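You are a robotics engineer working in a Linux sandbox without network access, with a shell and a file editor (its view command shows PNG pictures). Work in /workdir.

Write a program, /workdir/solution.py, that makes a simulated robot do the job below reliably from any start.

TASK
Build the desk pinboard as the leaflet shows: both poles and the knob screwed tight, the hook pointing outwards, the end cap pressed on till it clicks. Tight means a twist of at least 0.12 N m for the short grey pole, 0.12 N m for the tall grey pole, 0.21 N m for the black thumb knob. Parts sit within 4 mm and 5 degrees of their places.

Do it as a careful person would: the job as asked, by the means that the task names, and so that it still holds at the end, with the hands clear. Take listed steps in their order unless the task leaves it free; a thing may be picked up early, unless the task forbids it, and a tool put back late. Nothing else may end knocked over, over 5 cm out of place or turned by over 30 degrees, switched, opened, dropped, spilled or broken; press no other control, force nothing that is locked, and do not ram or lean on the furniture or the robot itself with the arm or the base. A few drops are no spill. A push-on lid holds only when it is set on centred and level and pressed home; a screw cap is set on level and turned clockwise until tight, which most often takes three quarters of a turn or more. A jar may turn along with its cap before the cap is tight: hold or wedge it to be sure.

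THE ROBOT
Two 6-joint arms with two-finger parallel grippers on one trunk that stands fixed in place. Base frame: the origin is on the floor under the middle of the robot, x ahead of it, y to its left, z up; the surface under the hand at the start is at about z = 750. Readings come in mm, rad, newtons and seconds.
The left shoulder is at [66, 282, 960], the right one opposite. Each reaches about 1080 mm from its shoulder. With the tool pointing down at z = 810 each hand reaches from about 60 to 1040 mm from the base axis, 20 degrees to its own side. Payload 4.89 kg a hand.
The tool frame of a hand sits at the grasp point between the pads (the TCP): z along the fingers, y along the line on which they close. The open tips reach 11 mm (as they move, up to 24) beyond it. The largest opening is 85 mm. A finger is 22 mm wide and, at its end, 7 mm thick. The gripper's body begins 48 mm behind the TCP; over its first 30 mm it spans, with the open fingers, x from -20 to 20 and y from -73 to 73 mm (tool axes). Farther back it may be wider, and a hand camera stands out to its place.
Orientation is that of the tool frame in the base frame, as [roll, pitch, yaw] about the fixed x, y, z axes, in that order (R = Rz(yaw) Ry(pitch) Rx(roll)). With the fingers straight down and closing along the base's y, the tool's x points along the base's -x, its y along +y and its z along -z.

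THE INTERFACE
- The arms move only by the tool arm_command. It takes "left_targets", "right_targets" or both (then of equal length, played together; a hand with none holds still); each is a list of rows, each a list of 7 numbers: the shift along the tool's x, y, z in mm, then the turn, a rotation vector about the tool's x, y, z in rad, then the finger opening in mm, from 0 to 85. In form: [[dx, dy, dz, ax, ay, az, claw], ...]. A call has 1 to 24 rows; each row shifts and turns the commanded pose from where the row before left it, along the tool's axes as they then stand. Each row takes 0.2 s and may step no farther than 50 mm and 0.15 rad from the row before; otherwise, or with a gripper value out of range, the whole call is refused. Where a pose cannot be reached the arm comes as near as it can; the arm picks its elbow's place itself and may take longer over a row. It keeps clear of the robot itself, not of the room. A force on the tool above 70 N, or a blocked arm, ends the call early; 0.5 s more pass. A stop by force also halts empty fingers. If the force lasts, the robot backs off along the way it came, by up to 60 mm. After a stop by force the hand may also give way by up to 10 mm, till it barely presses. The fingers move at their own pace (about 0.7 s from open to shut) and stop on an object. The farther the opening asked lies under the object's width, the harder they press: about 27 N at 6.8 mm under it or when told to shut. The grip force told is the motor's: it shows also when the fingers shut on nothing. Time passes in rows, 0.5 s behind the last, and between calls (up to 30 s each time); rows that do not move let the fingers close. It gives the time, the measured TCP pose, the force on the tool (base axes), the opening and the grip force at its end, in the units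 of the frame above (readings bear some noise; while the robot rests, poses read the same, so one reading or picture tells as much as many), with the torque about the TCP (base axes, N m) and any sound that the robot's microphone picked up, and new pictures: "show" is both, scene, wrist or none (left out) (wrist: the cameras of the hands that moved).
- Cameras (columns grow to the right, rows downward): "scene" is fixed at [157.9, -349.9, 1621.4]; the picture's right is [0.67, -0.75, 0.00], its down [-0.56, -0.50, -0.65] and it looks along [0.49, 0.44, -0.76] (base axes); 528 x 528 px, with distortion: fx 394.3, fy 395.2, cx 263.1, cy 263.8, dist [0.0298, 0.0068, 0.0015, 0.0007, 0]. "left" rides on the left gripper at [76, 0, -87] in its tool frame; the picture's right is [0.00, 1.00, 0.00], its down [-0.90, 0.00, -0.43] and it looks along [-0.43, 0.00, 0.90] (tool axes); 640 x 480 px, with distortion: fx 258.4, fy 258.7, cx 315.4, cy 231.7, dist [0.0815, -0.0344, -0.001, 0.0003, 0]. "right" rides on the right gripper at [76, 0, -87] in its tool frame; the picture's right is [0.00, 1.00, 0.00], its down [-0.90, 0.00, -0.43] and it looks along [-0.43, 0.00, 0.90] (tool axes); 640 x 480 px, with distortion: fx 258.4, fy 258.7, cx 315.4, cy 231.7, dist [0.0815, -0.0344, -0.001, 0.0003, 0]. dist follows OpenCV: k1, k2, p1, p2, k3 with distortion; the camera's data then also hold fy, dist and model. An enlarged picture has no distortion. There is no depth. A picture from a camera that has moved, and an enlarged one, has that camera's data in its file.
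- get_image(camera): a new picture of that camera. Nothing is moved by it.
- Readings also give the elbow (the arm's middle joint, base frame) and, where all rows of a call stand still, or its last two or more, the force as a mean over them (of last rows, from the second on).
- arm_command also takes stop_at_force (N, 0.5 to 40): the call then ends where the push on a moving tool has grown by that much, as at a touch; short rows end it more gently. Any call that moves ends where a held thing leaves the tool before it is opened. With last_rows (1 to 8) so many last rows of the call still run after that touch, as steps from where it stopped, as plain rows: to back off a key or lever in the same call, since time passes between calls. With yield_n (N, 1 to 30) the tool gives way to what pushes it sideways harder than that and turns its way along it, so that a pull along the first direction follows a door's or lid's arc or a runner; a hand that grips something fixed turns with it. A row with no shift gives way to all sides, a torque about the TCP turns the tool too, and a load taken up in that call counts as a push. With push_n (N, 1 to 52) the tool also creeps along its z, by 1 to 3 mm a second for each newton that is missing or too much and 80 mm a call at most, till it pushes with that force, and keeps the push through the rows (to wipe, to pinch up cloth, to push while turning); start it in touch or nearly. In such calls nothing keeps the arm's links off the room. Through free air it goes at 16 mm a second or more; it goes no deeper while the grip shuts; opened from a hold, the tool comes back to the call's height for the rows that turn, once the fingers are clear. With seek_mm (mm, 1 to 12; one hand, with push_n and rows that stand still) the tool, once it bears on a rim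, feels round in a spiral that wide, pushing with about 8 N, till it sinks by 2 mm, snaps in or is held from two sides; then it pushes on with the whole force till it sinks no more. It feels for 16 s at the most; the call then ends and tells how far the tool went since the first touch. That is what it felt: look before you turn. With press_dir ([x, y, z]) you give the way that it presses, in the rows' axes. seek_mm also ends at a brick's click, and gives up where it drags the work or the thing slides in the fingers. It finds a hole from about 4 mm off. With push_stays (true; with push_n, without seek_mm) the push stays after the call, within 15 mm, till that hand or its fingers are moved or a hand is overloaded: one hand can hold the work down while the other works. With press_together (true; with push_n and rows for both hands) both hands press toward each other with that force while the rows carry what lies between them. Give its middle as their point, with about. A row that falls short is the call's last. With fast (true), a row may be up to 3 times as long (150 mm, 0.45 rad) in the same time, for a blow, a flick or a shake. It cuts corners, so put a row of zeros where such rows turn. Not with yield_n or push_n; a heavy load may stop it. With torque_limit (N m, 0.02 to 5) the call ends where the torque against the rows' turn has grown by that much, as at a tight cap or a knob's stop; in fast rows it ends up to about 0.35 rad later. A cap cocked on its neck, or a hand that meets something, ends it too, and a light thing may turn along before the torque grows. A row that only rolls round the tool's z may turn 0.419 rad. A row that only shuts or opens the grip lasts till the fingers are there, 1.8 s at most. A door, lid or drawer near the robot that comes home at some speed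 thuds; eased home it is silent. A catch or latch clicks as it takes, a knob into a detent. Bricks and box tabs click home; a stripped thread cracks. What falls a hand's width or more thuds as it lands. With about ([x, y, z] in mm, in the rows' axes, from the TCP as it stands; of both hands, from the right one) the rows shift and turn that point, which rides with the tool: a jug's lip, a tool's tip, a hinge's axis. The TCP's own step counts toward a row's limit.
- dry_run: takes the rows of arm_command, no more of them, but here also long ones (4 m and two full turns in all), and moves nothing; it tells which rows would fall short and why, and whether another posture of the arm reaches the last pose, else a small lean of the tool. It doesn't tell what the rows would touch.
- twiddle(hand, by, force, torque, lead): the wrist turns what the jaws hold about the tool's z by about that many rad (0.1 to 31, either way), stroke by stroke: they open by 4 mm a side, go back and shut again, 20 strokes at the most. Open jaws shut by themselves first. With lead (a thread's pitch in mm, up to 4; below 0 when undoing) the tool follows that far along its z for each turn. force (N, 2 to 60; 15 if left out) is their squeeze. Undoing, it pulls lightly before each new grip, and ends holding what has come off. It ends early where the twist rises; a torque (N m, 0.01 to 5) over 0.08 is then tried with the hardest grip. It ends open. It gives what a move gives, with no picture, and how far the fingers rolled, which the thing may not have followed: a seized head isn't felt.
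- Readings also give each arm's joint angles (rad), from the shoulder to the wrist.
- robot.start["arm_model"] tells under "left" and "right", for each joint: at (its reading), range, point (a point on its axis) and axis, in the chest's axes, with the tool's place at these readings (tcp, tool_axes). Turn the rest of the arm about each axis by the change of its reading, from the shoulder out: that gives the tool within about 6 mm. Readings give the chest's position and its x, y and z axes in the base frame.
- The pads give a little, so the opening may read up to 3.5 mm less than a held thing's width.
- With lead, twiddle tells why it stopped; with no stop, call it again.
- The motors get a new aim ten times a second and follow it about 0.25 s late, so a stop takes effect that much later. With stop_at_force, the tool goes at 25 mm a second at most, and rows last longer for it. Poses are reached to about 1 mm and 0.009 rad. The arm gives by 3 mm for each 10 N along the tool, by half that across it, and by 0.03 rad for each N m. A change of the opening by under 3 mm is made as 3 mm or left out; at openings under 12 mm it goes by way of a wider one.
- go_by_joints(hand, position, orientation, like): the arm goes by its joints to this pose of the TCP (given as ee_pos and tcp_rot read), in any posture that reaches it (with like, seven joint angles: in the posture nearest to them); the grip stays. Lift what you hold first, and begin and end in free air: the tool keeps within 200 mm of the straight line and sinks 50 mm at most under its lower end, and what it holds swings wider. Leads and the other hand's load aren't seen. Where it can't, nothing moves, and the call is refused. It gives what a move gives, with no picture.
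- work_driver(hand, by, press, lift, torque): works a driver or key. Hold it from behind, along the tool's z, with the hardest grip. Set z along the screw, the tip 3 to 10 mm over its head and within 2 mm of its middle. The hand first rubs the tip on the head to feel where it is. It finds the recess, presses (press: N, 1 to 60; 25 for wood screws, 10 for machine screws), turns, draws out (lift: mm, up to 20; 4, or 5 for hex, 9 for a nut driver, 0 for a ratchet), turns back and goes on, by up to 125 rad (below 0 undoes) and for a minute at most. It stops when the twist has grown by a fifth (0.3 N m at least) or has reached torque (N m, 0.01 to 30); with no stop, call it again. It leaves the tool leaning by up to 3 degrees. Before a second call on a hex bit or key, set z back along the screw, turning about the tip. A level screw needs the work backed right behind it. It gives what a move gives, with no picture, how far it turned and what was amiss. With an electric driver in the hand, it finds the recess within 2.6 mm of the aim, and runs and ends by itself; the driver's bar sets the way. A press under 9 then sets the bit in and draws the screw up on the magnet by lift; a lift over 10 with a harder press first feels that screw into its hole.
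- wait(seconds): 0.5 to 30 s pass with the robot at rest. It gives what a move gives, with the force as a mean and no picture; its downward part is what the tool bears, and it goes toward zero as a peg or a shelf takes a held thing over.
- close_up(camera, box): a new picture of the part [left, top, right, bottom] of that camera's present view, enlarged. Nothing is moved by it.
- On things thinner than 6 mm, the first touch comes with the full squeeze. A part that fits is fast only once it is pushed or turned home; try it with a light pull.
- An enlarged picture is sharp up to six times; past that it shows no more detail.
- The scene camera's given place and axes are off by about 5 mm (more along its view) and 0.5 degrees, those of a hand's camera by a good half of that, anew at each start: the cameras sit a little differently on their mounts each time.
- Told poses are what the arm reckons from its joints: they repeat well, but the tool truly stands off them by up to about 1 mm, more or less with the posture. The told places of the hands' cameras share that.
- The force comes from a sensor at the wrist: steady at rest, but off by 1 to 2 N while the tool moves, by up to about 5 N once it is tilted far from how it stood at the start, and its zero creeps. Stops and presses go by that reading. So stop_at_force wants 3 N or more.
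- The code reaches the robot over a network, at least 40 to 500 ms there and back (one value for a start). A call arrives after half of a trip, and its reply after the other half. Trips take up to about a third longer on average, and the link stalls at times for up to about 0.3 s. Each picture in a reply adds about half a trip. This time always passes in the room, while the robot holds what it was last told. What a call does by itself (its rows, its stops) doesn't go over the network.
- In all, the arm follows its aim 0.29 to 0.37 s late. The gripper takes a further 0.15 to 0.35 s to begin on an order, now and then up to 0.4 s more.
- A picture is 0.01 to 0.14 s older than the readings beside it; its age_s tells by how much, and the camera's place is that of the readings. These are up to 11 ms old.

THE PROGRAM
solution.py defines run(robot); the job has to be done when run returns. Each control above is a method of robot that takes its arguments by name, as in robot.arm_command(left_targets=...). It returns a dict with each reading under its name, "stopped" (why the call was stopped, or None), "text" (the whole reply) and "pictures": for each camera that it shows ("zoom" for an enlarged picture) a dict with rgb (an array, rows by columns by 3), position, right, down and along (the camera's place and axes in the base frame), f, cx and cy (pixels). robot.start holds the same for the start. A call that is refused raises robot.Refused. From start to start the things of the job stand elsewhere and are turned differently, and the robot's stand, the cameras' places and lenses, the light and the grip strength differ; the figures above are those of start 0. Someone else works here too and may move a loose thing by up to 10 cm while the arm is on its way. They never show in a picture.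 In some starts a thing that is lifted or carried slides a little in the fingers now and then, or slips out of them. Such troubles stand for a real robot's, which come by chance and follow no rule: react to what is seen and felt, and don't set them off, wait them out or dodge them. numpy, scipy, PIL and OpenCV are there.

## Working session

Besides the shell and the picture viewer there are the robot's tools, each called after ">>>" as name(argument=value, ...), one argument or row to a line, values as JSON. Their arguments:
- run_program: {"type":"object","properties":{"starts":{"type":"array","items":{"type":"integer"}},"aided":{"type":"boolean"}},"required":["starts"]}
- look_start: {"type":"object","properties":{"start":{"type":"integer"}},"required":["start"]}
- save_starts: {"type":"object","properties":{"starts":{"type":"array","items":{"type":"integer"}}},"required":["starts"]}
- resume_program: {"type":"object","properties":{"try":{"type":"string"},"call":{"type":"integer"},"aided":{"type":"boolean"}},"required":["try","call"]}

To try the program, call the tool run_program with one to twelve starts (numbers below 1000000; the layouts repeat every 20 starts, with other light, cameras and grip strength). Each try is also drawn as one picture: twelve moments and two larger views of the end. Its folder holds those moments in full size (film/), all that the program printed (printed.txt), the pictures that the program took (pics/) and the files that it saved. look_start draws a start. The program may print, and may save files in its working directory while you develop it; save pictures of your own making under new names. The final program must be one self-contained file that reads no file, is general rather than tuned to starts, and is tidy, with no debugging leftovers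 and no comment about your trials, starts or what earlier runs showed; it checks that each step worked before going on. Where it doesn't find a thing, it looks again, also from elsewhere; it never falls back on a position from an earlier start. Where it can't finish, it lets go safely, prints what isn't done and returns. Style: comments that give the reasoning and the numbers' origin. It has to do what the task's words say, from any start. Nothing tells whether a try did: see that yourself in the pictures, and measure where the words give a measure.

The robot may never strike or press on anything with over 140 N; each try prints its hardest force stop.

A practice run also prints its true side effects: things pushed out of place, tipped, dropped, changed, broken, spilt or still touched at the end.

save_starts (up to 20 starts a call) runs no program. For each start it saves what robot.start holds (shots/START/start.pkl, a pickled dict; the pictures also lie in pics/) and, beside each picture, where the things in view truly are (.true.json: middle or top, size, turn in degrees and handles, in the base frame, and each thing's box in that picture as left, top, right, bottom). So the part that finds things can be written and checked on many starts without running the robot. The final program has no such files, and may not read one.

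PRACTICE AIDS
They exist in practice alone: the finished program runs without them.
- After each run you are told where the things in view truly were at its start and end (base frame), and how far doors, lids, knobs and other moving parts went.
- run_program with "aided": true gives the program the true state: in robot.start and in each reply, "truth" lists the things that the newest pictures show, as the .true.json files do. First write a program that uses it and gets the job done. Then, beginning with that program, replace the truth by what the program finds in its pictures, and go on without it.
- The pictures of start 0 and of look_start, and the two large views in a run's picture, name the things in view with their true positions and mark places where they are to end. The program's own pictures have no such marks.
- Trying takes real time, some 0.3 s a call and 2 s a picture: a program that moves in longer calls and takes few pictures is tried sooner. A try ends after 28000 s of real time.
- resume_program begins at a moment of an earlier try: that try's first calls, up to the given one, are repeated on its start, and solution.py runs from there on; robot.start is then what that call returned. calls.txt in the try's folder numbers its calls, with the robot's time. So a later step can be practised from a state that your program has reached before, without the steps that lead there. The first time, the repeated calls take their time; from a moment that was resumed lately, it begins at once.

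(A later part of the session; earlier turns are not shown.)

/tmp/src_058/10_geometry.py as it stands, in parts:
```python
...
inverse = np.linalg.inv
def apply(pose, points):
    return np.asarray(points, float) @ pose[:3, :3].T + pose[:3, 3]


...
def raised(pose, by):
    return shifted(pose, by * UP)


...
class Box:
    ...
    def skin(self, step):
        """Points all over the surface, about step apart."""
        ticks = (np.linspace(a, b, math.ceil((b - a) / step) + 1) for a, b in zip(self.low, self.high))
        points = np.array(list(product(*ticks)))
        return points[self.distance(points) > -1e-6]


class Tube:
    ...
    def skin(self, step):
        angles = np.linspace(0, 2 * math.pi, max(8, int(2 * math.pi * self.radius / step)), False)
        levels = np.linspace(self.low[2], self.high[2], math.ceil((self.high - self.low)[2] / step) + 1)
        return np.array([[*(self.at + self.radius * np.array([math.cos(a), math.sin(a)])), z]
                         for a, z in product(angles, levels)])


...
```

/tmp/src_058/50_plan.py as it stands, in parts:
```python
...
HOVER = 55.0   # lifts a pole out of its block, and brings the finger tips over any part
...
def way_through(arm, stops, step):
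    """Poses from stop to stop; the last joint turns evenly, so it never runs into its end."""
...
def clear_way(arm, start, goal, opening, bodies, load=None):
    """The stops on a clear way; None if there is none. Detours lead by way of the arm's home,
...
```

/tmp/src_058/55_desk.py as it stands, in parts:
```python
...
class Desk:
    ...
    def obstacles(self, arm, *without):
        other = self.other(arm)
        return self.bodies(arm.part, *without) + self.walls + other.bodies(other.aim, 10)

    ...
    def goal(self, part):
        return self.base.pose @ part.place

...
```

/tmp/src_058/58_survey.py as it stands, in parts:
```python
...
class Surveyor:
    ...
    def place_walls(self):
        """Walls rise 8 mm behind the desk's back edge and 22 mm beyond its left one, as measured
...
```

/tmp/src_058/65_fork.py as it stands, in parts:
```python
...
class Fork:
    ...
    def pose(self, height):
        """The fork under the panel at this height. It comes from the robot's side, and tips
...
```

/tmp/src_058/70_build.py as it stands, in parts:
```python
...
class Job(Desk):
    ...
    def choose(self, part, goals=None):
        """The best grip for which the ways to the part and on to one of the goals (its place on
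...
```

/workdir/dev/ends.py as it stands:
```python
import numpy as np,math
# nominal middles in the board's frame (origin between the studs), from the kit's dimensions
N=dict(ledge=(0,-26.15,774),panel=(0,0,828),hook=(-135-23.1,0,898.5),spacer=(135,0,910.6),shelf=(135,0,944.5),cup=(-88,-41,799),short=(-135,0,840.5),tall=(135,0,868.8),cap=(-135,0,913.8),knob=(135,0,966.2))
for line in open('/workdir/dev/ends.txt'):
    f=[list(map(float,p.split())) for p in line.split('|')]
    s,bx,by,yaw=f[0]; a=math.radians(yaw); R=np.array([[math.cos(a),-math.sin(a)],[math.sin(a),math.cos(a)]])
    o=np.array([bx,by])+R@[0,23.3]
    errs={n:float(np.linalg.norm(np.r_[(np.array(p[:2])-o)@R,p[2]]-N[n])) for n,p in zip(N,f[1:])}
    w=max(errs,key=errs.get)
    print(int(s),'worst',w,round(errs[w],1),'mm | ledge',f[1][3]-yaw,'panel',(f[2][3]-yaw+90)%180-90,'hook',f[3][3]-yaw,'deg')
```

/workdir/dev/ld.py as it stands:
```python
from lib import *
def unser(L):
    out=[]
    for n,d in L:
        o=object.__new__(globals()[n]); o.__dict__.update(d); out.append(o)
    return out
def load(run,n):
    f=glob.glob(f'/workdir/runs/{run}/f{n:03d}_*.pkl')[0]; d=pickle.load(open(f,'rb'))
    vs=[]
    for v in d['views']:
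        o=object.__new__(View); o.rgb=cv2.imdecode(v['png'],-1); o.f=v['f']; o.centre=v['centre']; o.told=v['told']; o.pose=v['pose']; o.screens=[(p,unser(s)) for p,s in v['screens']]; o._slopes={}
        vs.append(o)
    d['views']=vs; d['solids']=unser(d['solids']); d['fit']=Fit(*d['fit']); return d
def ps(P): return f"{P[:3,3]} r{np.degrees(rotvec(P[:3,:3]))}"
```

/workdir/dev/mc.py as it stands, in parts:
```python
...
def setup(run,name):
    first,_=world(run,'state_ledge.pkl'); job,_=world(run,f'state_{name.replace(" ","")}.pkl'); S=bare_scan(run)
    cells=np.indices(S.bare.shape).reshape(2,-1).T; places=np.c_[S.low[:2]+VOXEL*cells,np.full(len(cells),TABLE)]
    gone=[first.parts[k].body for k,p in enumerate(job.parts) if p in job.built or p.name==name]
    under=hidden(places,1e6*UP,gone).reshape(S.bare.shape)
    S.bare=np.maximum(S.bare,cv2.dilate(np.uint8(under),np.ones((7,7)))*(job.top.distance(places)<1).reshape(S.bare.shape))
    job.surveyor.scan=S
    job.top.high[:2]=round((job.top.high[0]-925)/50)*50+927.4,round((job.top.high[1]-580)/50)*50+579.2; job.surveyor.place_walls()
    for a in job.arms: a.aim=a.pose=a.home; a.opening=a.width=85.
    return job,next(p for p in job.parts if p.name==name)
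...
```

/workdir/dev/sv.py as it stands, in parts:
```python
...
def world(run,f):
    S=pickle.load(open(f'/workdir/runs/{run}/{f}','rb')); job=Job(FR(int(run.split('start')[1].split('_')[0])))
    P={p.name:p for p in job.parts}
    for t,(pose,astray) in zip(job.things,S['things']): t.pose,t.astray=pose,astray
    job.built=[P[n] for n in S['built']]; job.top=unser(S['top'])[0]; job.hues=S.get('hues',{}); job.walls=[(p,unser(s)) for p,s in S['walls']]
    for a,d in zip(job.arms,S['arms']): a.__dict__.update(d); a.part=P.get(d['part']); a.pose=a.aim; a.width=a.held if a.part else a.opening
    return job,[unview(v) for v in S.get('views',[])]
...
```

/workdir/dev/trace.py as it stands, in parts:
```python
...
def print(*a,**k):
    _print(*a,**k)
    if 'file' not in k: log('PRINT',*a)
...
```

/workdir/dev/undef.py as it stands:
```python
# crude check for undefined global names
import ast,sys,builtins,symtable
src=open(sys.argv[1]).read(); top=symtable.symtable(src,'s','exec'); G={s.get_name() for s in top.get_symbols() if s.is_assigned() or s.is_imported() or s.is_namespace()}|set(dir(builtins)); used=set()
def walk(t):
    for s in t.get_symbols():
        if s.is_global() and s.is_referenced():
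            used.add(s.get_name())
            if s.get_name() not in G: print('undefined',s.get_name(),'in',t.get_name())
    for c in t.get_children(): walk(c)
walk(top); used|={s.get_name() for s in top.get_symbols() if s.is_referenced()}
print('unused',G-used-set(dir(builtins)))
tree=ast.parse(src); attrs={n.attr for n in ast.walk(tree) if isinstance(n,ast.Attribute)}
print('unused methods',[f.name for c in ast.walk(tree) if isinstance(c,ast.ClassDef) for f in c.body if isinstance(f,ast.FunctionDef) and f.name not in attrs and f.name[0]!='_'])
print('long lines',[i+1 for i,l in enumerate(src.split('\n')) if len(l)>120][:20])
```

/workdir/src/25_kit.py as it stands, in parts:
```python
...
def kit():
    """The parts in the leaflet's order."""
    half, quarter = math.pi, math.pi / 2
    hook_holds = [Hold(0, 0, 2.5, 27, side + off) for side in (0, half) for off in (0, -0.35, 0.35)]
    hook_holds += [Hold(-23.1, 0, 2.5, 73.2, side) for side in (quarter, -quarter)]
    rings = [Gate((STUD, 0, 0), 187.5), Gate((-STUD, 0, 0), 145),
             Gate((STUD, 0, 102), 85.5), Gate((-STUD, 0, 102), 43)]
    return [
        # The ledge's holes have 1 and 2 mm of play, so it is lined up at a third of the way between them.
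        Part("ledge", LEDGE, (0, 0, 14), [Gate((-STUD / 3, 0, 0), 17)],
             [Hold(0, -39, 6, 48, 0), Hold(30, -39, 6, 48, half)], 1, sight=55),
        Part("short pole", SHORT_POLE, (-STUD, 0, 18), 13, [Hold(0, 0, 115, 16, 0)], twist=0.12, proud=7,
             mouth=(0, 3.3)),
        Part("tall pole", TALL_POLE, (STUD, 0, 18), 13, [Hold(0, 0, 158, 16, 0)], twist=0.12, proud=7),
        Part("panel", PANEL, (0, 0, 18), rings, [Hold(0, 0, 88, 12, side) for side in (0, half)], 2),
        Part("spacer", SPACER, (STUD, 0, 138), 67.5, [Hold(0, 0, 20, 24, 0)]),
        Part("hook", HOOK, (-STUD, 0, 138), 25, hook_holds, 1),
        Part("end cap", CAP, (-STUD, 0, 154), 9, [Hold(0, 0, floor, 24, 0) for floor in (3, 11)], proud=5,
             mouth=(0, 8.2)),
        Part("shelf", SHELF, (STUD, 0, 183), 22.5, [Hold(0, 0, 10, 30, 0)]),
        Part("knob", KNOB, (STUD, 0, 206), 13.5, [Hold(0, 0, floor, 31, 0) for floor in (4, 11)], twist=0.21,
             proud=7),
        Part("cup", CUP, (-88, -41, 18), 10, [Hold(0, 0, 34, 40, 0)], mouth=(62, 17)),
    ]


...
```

```bash
cd /workdir && cmp solution.py /tmp/plain_058.py && echo same
```

```text
same
```

>>> run_program(
  starts=[246,248,250,251],
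)

```text
start 246: the program ran to its end; ended at 2169 s after 709 calls; force stops 0; side effects: none; picture: runs/060_start246/film.png
truly, at the start (base frame, mm): pinboard base middle [712.0, 50.0, 765.0], turned -90.0 degrees; pen ledge middle [578.0, 48.0, 760.0], turned 96.0 degrees; pink felt panel middle [853.0, 366.0, 816.0], turned -72.0 degrees; headset hook middle [723.0, 323.0, 761.0], turned -151.0 degrees; purple spacer middle [803.0, 0.0, 772.0], turned -37.0 degrees; small maple shelf middle [690.0, 435.0, 761.0], turned -1.0 degrees; teal pen cup middle [621.0, 295.0, 781.0], turned 83.0 degrees; short grey pole middle [781.0, -305.0, 828.0], turned -93.0 degrees; tall grey pole middle [778.0, -369.0, 857.0], turned -93.0 degrees; cream end cap middle [713.0, -159.0, 760.0], turned 71.0 degrees; black thumb knob middle [714.0, -212.0, 760.0], turned -16.0 degrees; pole block middle [779.0, -337.0, 768.0], turned -93.0 degrees; pinboard leaflet middle [909.0, -60.0, 895.0], turned -90.0 degrees; board wiper middle [610.0, -485.0, 760.0], turned 4.0 degrees
truly, at the end (base frame, mm): pinboard base middle [712.0, 50.0, 765.0], turned -90.0 degrees; pen ledge middle [708.0, 49.0, 774.0], turned -90.0 degrees; pink felt panel middle [735.0, 50.0, 828.0], turned -90.0 degrees; headset hook middle [735.0, 208.0, 898.0], turned -89.0 degrees; purple spacer middle [735.0, -86.0, 910.0], turned -36.0 degrees; small maple shelf middle [735.0, -85.0, 944.0], turned -76.0 degrees; teal pen cup middle [694.0, 137.0, 799.0], turned 76.0 degrees; short grey pole middle [735.0, 185.0, 840.0], turned -17.0 degrees; tall grey pole middle [735.0, -85.0, 869.0], turned -87.0 degrees; cream end cap middle [735.0, 185.0, 914.0], turned 51.0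 degrees; black thumb knob middle [735.0, -85.0, 966.0], turned -66.0 degrees
truly, parts that move: brown kit box lid turns from 90 (shut) to 0 (open) degrees: 0 at the start, 0 to 0 on the way, 0 at the end; brown kit box lid flap turns from 90 (shut) to 0 (open) degrees: 0 at the start, 0 to 0 on the way, 0 at the end
The pinboard is built.

start 248: the program ran to its end; ended at 1720 s after 645 calls; force stops 0; side effects: none; picture: runs/060_start248/film.png
truly, at the start (base frame, mm): pinboard base middle [645.0, 57.0, 765.0], turned 102.0 degrees; pen ledge middle [482.0, 99.0, 760.0], turned -88.0 degrees; pink felt panel middle [707.0, 412.0, 816.0], turned -80.0 degrees; headset hook middle [499.0, 496.0, 761.0], turned -21.0 degrees; purple spacer middle [480.0, -167.0, 772.0], turned 9.0 degrees; small maple shelf middle [513.0, 389.0, 761.0], turned 92.0 degrees; teal pen cup middle [588.0, 563.0, 781.0], turned 67.0 degrees; short grey pole middle [550.0, -203.0, 828.0], turned -90.0 degrees; tall grey pole middle [550.0, -267.0, 857.0], turned -90.0 degrees; cream end cap middle [490.0, -105.0, 760.0], turned 178.0 degrees; black thumb knob middle [596.0, -345.0, 760.0], turned 98.0 degrees; panel rest middle [707.0, 412.0, 764.0], turned -80.0 degrees; pole block middle [550.0, -235.0, 768.0], turned -90.0 degrees; pinboard leaflet middle [809.0, -10.0, 895.0], turned -90.0 degrees; board wiper middle [510.0, -435.0, 760.0], turned 4.0 degrees; yellow card pack middle [650.0, -435.0, 760.0], turned -6.0 degrees
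truly, at the end (base frame, mm): pinboard base middle [645.0, 57.0, 765.0], turned 102.0 degrees; pen ledge middle [648.0, 58.0, 774.0], turned 102.0 degrees; pink felt panel middle [623.0, 52.0, 828.0], turned 102.0 degrees; headset hook middle [656.0, -103.0, 898.0], turned 102.0 degrees; purple spacer middle [594.0, 183.0, 910.0], turned 38.0 degrees; small maple shelf middle [594.0, 184.0, 944.0], turned 48.0 degrees; teal pen cup middle [681.0, -26.0, 799.0], turned 161.0 degrees; short grey pole middle [651.0, -80.0, 840.0], turned -124.0 degrees; tall grey pole middle [593.0, 184.0, 869.0], turned -55.0 degrees; cream end cap middle [651.0, -80.0, 914.0], turned 178.0 degrees; black thumb knob middle [593.0, 184.0, 966.0], turned 134.0 degrees
truly, parts that move: brown kit box lid turns from 90 (shut) to 0 (open) degrees: 0 at the start, 0 to 0 on the way, 0 at the end; brown kit box lid flap turns from 90 (shut) to 0 (open) degrees: 0 at the start, 0 to 0 on the way, 0 at the end; brown kit box left lid wing turns from 90 (shut) to 0 (open) degrees: 0 at the start, 0 to 0 on the way, 0 at the end
Setback: the spacer is no longer where it was
The pinboard is built.

start 250: the program ran to its end; ended at 1826 s after 709 calls; force stops 0; side effects: pb spacer on the floor; picture: runs/060_start250/film.png
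truly, at the start (base frame, mm): pinboard base middle [657.0, 74.0, 765.0], turned 95.0 degrees; pen ledge middle [528.0, -14.0, 760.0], turned 90.0 degrees; pink felt panel middle [773.0, 333.0, 816.0], turned -99.0 degrees; headset hook middle [680.0, 354.0, 761.0], turned -100.0 degrees; purple spacer middle [636.0, -420.0, 772.0], turned 179.0 degrees; small maple shelf middle [540.0, 367.0, 761.0], turned -164.0 degrees; teal pen cup middle [536.0, 523.0, 781.0], turned -11.0 degrees; short grey pole middle [702.0, -279.0, 828.0], turned -100.0 degrees; tall grey pole middle [692.0, -342.0, 857.0], turned -100.0 degrees; cream end cap middle [630.0, -201.0, 760.0], turned 61.0 degrees; black thumb knob middle [737.0, -188.0, 760.0], turned 82.0 degrees; panel rest middle [773.0, 333.0, 764.0], turned -99.0 degrees; pole block middle [697.0, -311.0, 768.0], turned -100.0 degrees; pinboard leaflet middle [845.0, -50.0, 895.0], turned -89.0 degrees
truly, at the end (base frame, mm): pinboard base middle [656.0, 74.0, 765.0], turned 95.0 degrees; pen ledge middle [659.0, 74.0, 774.0], turned 95.0 degrees; pink felt panel middle [634.0, 71.0, 828.0], turned 95.0 degrees; headset hook middle [680.0, 354.0, 761.0], turned -100.0 degrees; small maple shelf middle [540.0, 367.0, 761.0], turned -164.0 degrees; teal pen cup middle [536.0, 523.0, 781.0], turned -11.0 degrees; short grey pole middle [645.0, -63.0, 840.0], turned -117.0 degrees; tall grey pole middle [622.0, 206.0, 869.0], turned -66.0 degrees; cream end cap middle [630.0, -201.0, 760.0], turned 61.0 degrees; black thumb knob middle [737.0, -188.0, 760.0], turned 82.0 degrees
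truly, parts that move: brown kit box lid flap turns from 90 (shut) to 0 (open) degrees: 0 at the start, 0 to 0 on the way, 0 at the end; brown kit box lid turns from 90 (shut) to 0 (open) degrees: 0 at the start, 0 to 0 on the way, 0 at the end
Setback: the spacer has slipped out of its grip
Setback: not found: spacer
Setback: not found: spacer
Setback: not found: spacer
Setback: not found: spacer
Setback: not found: spacer
Giving up, as not found: spacer. Not done: spacer, hook, end cap, shelf, knob, cup.

start 251: the program ran to its end; ended at 2149 s after 703 calls; force stops 0; side effects: none; picture: runs/060_start251/film.png
truly, at the start (base frame, mm): pinboard base middle [682.0, -31.0, 765.0], turned 85.0 degrees; pen ledge middle [539.0, 31.0, 760.0], turned -91.0 degrees; pink felt panel middle [663.0, 297.0, 816.0], turned -76.0 degrees; headset hook middle [868.0, 200.0, 761.0], turned 93.0 degrees; purple spacer middle [488.0, -275.0, 772.0], turned -99.0 degrees; small maple shelf middle [522.0, 415.0, 761.0], turned -24.0 degrees; teal pen cup middle [774.0, 501.0, 781.0], turned 26.0 degrees; short grey pole middle [688.0, -263.0, 828.0], turned -80.0 degrees; tall grey pole middle [699.0, -326.0, 857.0], turned -80.0 degrees; cream end cap middle [575.0, -327.0, 760.0], turned -76.0 degrees; black thumb knob middle [557.0, -175.0, 760.0], turned -45.0 degrees; pole block middle [694.0, -294.0, 768.0], turned -80.0 degrees; pinboard leaflet middle [835.0, -135.0, 895.0], turned -88.0 degrees; panel rest middle [663.0, 297.0, 764.0], turned -76.0 degrees; board wiper middle [560.0, -485.0, 760.0], turned 4.0 degrees; yellow card pack middle [700.0, -485.0, 760.0], turned -6.0 degrees
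truly, at the end (base frame, mm): pinboard base middle [682.0, -31.0, 765.0], turned 85.0 degrees; pen ledge middle [685.0, -32.0, 774.0], turned 85.0 degrees; pink felt panel middle [658.0, -29.0, 828.0], turned -95.0 degrees; headset hook middle [644.0, -187.0, 898.0], turned 85.0 degrees; purple spacer middle [671.0, 106.0, 910.0], turned -71.0 degrees; small maple shelf middle [671.0, 106.0, 944.0], turned -53.0 degrees; teal pen cup middle [693.0, -120.0, 799.0], turned -141.0 degrees; short grey pole middle [647.0, -163.0, 840.0], turned -37.0 degrees; tall grey pole middle [671.0, 105.0, 869.0], turned -64.0 degrees; cream end cap middle [647.0, -163.0, 914.0], turned -62.0 degrees; black thumb knob middle [671.0, 105.0, 966.0], turned -52.0 degrees
truly, parts that move: brown kit box lid turns from 90 (shut) to 0 (open) degrees: 0 at the start, 0 to 0 on the way, 0 at the end; brown kit box lid flap turns from 90 (shut) to 0 (open) degrees: 0 at the start, 0 to 0 on the way, 0 at the end
Setback: the cup is no longer where it was
The pinboard is built.
```

>>> run_program(
  starts=[252,254,257,259],
)

```text
start 252: the program ran to its end; ended at 2076 s after 716 calls; force stops 0; side effects: none; picture: runs/061_start252/film.png
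truly, at the start (base frame, mm): pinboard base middle [716.0, 30.0, 765.0], turned -93.0 degrees; pen ledge middle [586.0, 33.0, 760.0], turned -90.0 degrees; pink felt panel middle [806.0, 375.0, 816.0], turned -90.0 degrees; headset hook middle [887.0, 147.0, 761.0], turned 124.0 degrees; purple spacer middle [809.0, 14.0, 772.0], turned 76.0 degrees; small maple shelf middle [604.0, 295.0, 761.0], turned -112.0 degrees; teal pen cup middle [722.0, 292.0, 781.0], turned 81.0 degrees; short grey pole middle [689.0, -296.0, 828.0], turned -92.0 degrees; tall grey pole middle [687.0, -360.0, 857.0], turned -92.0 degrees; cream end cap middle [542.0, -158.0, 760.0], turned -4.0 degrees; black thumb knob middle [559.0, -316.0, 760.0], turned 68.0 degrees; panel rest middle [806.0, 375.0, 764.0], turned -90.0 degrees; pole block middle [688.0, -328.0, 768.0], turned -92.0 degrees; pinboard leaflet middle [908.0, -135.0, 895.0], turned -90.0 degrees; board wiper middle [610.0, -485.0, 760.0], turned 4.0 degrees; yellow card pack middle [750.0, -485.0, 760.0], turned -6.0 degrees
truly, at the end (base frame, mm): pinboard base middle [716.0, 30.0, 765.0], turned -93.0 degrees; pen ledge middle [714.0, 29.0, 774.0], turned -93.0 degrees; pink felt panel middle [739.0, 29.0, 828.0], turned 87.0 degrees; headset hook middle [746.0, 187.0, 898.0], turned -93.0 degrees; purple spacer middle [733.0, -106.0, 910.0], turned 59.0 degrees; small maple shelf middle [734.0, -106.0, 944.0], turned -146.0 degrees; teal pen cup middle [704.0, 119.0, 799.0], turned 96.0 degrees; short grey pole middle [745.0, 163.0, 840.0], turned -19.0 degrees; tall grey pole middle [733.0, -106.0, 869.0], turned -80.0 degrees; cream end cap middle [745.0, 163.0, 914.0], turned 26.0 degrees; black thumb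 knob middle [733.0, -106.0, 966.0], turned 66.0 degrees
truly, parts that move: brown kit box lid turns from 90 (shut) to 0 (open) degrees: 0 at the start, 0 to 0 on the way, 0 at the end; brown kit box lid flap turns from 90 (shut) to 0 (open) degrees: 0 at the start, 0 to 0 on the way, 0 at the end; brown kit box left lid wing turns from 90 (shut) to 0 (open) degrees: 0 at the start, 0 to 0 on the way, 0 at the end
Setback: the hook has slipped out of its grip
The pinboard is built.

start 254: the program ran to its end; ended at 2339 s after 891 calls; force stops 0; side effects: none; picture: runs/061_start254/film.png
truly, at the start (base frame, mm): pinboard base middle [650.0, 14.0, 765.0], turned -95.0 degrees; pen ledge middle [516.0, 41.0, 760.0], turned -95.0 degrees; pink felt panel middle [810.0, 328.0, 816.0], turned -85.0 degrees; headset hook middle [673.0, 331.0, 761.0], turned 68.0 degrees; purple spacer middle [478.0, -261.0, 772.0], turned -15.0 degrees; small maple shelf middle [540.0, 376.0, 761.0], turned 8.0 degrees; teal pen cup middle [571.0, 483.0, 781.0], turned 4.0 degrees; short grey pole middle [632.0, -249.0, 828.0], turned -76.0 degrees; tall grey pole middle [648.0, -311.0, 857.0], turned -76.0 degrees; cream end cap middle [661.0, -391.0, 760.0], turned -147.0 degrees; black thumb knob middle [530.0, -173.0, 760.0], turned 81.0 degrees; pole block middle [640.0, -280.0, 768.0], turned -76.0 degrees; pinboard leaflet middle [838.0, -79.0, 895.0], turned -92.0 degrees; panel rest middle [810.0, 328.0, 764.0], turned -85.0 degrees; board wiper middle [560.0, -485.0, 760.0], turned 4.0 degrees; yellow card pack middle [700.0, -485.0, 760.0], turned -6.0 degrees
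truly, at the end (base frame, mm): pinboard base middle [650.0, 14.0, 765.0], turned -95.0 degrees; pen ledge middle [648.0, 13.0, 774.0], turned -95.0 degrees; pink felt panel middle [673.0, 12.0, 828.0], turned -95.0 degrees; headset hook middle [687.0, 170.0, 898.0], turned -96.0 degrees; purple spacer middle [662.0, -122.0, 910.0], turned 80.0 degrees; small maple shelf middle [662.0, -123.0, 944.0], turned -34.0 degrees; teal pen cup middle [641.0, 102.0, 799.0], turned -56.0 degrees; short grey pole middle [684.0, 146.0, 840.0], turned -9.0 degrees; tall grey pole middle [662.0, -123.0, 869.0], turned -73.0 degrees; cream end cap middle [684.0, 146.0, 914.0], turned -60.0 degrees; black thumb knob middle [662.0, -123.0, 966.0], turned 59.0 degrees
truly, parts that move: brown kit box lid flap turns from 90 (shut) to 0 (open) degrees: 0 at the start, 0 to 0 on the way, 0 at the end; brown kit box lid turns from 90 (shut) to 0 (open) degrees: 0 at the start, 0 to 0 on the way, 0 at the end
Setback: the ledge does not sit at its place
Setback: the cup does not sit at its place
The pinboard is built.

start 257: the program ran to its end; ended at 1697 s after 597 calls; force stops 0; side effects: none; picture: runs/061_start257/film.png
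truly, at the start (base frame, mm): pinboard base middle [684.0, 8.0, 765.0], turned -91.0 degrees; pen ledge middle [546.0, 84.0, 760.0], turned 92.0 degrees; pink felt panel middle [761.0, 357.0, 816.0], turned -93.0 degrees; headset hook middle [848.0, 177.0, 761.0], turned -155.0 degrees; purple spacer middle [536.0, -200.0, 772.0], turned 167.0 degrees; small maple shelf middle [619.0, 322.0, 761.0], turned 10.0 degrees; teal pen cup middle [551.0, 432.0, 781.0], turned -15.0 degrees; short grey pole middle [704.0, -281.0, 828.0], turned -74.0 degrees; tall grey pole middle [722.0, -342.0, 857.0], turned -74.0 degrees; cream end cap middle [576.0, -112.0, 760.0], turned 107.0 degrees; black thumb knob middle [513.0, -317.0, 760.0], turned -147.0 degrees; pinboard leaflet middle [855.0, -88.0, 895.0], turned -92.0 degrees; panel rest middle [761.0, 357.0, 764.0], turned -93.0 degrees; pole block middle [713.0, -311.0, 768.0], turned -74.0 degrees; board wiper middle [560.0, -485.0, 760.0], turned 4.0 degrees
truly, at the end (base frame, mm): pinboard base middle [684.0, 8.0, 765.0], turned -91.0 degrees; pen ledge middle [682.0, 7.0, 774.0], turned -91.0 degrees; pink felt panel middle [707.0, 8.0, 828.0], turned 89.0 degrees; headset hook middle [711.0, 166.0, 898.0], turned -91.0 degrees; purple spacer middle [705.0, -128.0, 910.0], turned 172.0 degrees; small maple shelf middle [705.0, -128.0, 944.0], turned -25.0 degrees; teal pen cup middle [669.0, 96.0, 799.0], turned -31.0 degrees; short grey pole middle [710.0, 142.0, 840.0], turned -21.0 degrees; tall grey pole middle [705.0, -128.0, 869.0], turned -74.0 degrees; cream end cap middle [710.0, 142.0, 914.0], turned 131.0 degrees; black thumb knob middle [705.0, -128.0, 966.0], turned -153.0 degrees
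truly, parts that move: brown kit box lid flap turns from 90 (shut) to 0 (open) degrees: 0 at the start, 0 to 0 on the way, 0 at the end; brown kit box left lid wing turns from 90 (shut) to 0 (open) degrees: 0 at the start, 0 to 0 on the way, 0 at the end
The pinboard is built.

start 259: the program ran to its end; ended at 2305 s after 842 calls; force stops 0; side effects: none; picture: runs/061_start259/film.png
truly, at the start (base frame, mm): pinboard base middle [602.0, 146.0, 765.0], turned -89.0 degrees; pen ledge middle [489.0, 150.0, 760.0], turned -90.0 degrees; pink felt panel middle [647.0, 487.0, 816.0], turned -72.0 degrees; headset hook middle [776.0, 480.0, 761.0], turned 84.0 degrees; purple spacer middle [695.0, 28.0, 772.0], turned 7.0 degrees; small maple shelf middle [510.0, 390.0, 761.0], turned -92.0 degrees; teal pen cup middle [506.0, 617.0, 781.0], turned 165.0 degrees; short grey pole middle [665.0, -117.0, 828.0], turned -73.0 degrees; tall grey pole middle [684.0, -178.0, 857.0], turned -73.0 degrees; cream end cap middle [534.0, -60.0, 760.0], turned 23.0 degrees; black thumb knob middle [537.0, -156.0, 760.0], turned -22.0 degrees; pole block middle [675.0, -148.0, 768.0], turned -73.0 degrees; pinboard leaflet middle [809.0, 40.0, 895.0], turned -90.0 degrees; panel rest middle [647.0, 487.0, 764.0], turned -72.0 degrees; board wiper middle [510.0, -385.0, 760.0], turned 4.0 degrees; yellow card pack middle [650.0, -385.0, 760.0], turned -6.0 degrees
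truly, at the end (base frame, mm): pinboard base middle [601.0, 146.0, 765.0], turned -89.0 degrees; pen ledge middle [599.0, 147.0, 774.0], turned -89.0 degrees; pink felt panel middle [624.0, 147.0, 828.0], turned 92.0 degrees; headset hook middle [620.0, 305.0, 898.0], turned -88.0 degrees; purple spacer middle [629.0, 12.0, 910.0], turned -3.0 degrees; small maple shelf middle [629.0, 12.0, 944.0], turned -141.0 degrees; teal pen cup middle [582.0, 234.0, 799.0], turned 114.0 degrees; short grey pole middle [621.0, 282.0, 840.0], turned -44.0 degrees; tall grey pole middle [628.0, 12.0, 869.0], turned -58.0 degrees; cream end cap middle [621.0, 282.0, 914.0], turned 50.0 degrees; black thumb knob middle [628.0, 12.0, 966.0], turned -30.0 degrees
truly, parts that move: brown kit box lid flap turns from 90 (shut) to 0 (open) degrees: 0 at the start, 0 to 0 on the way, 0 at the end
Setback: the tall pole has slipped out of its grip
The pinboard is built.
```

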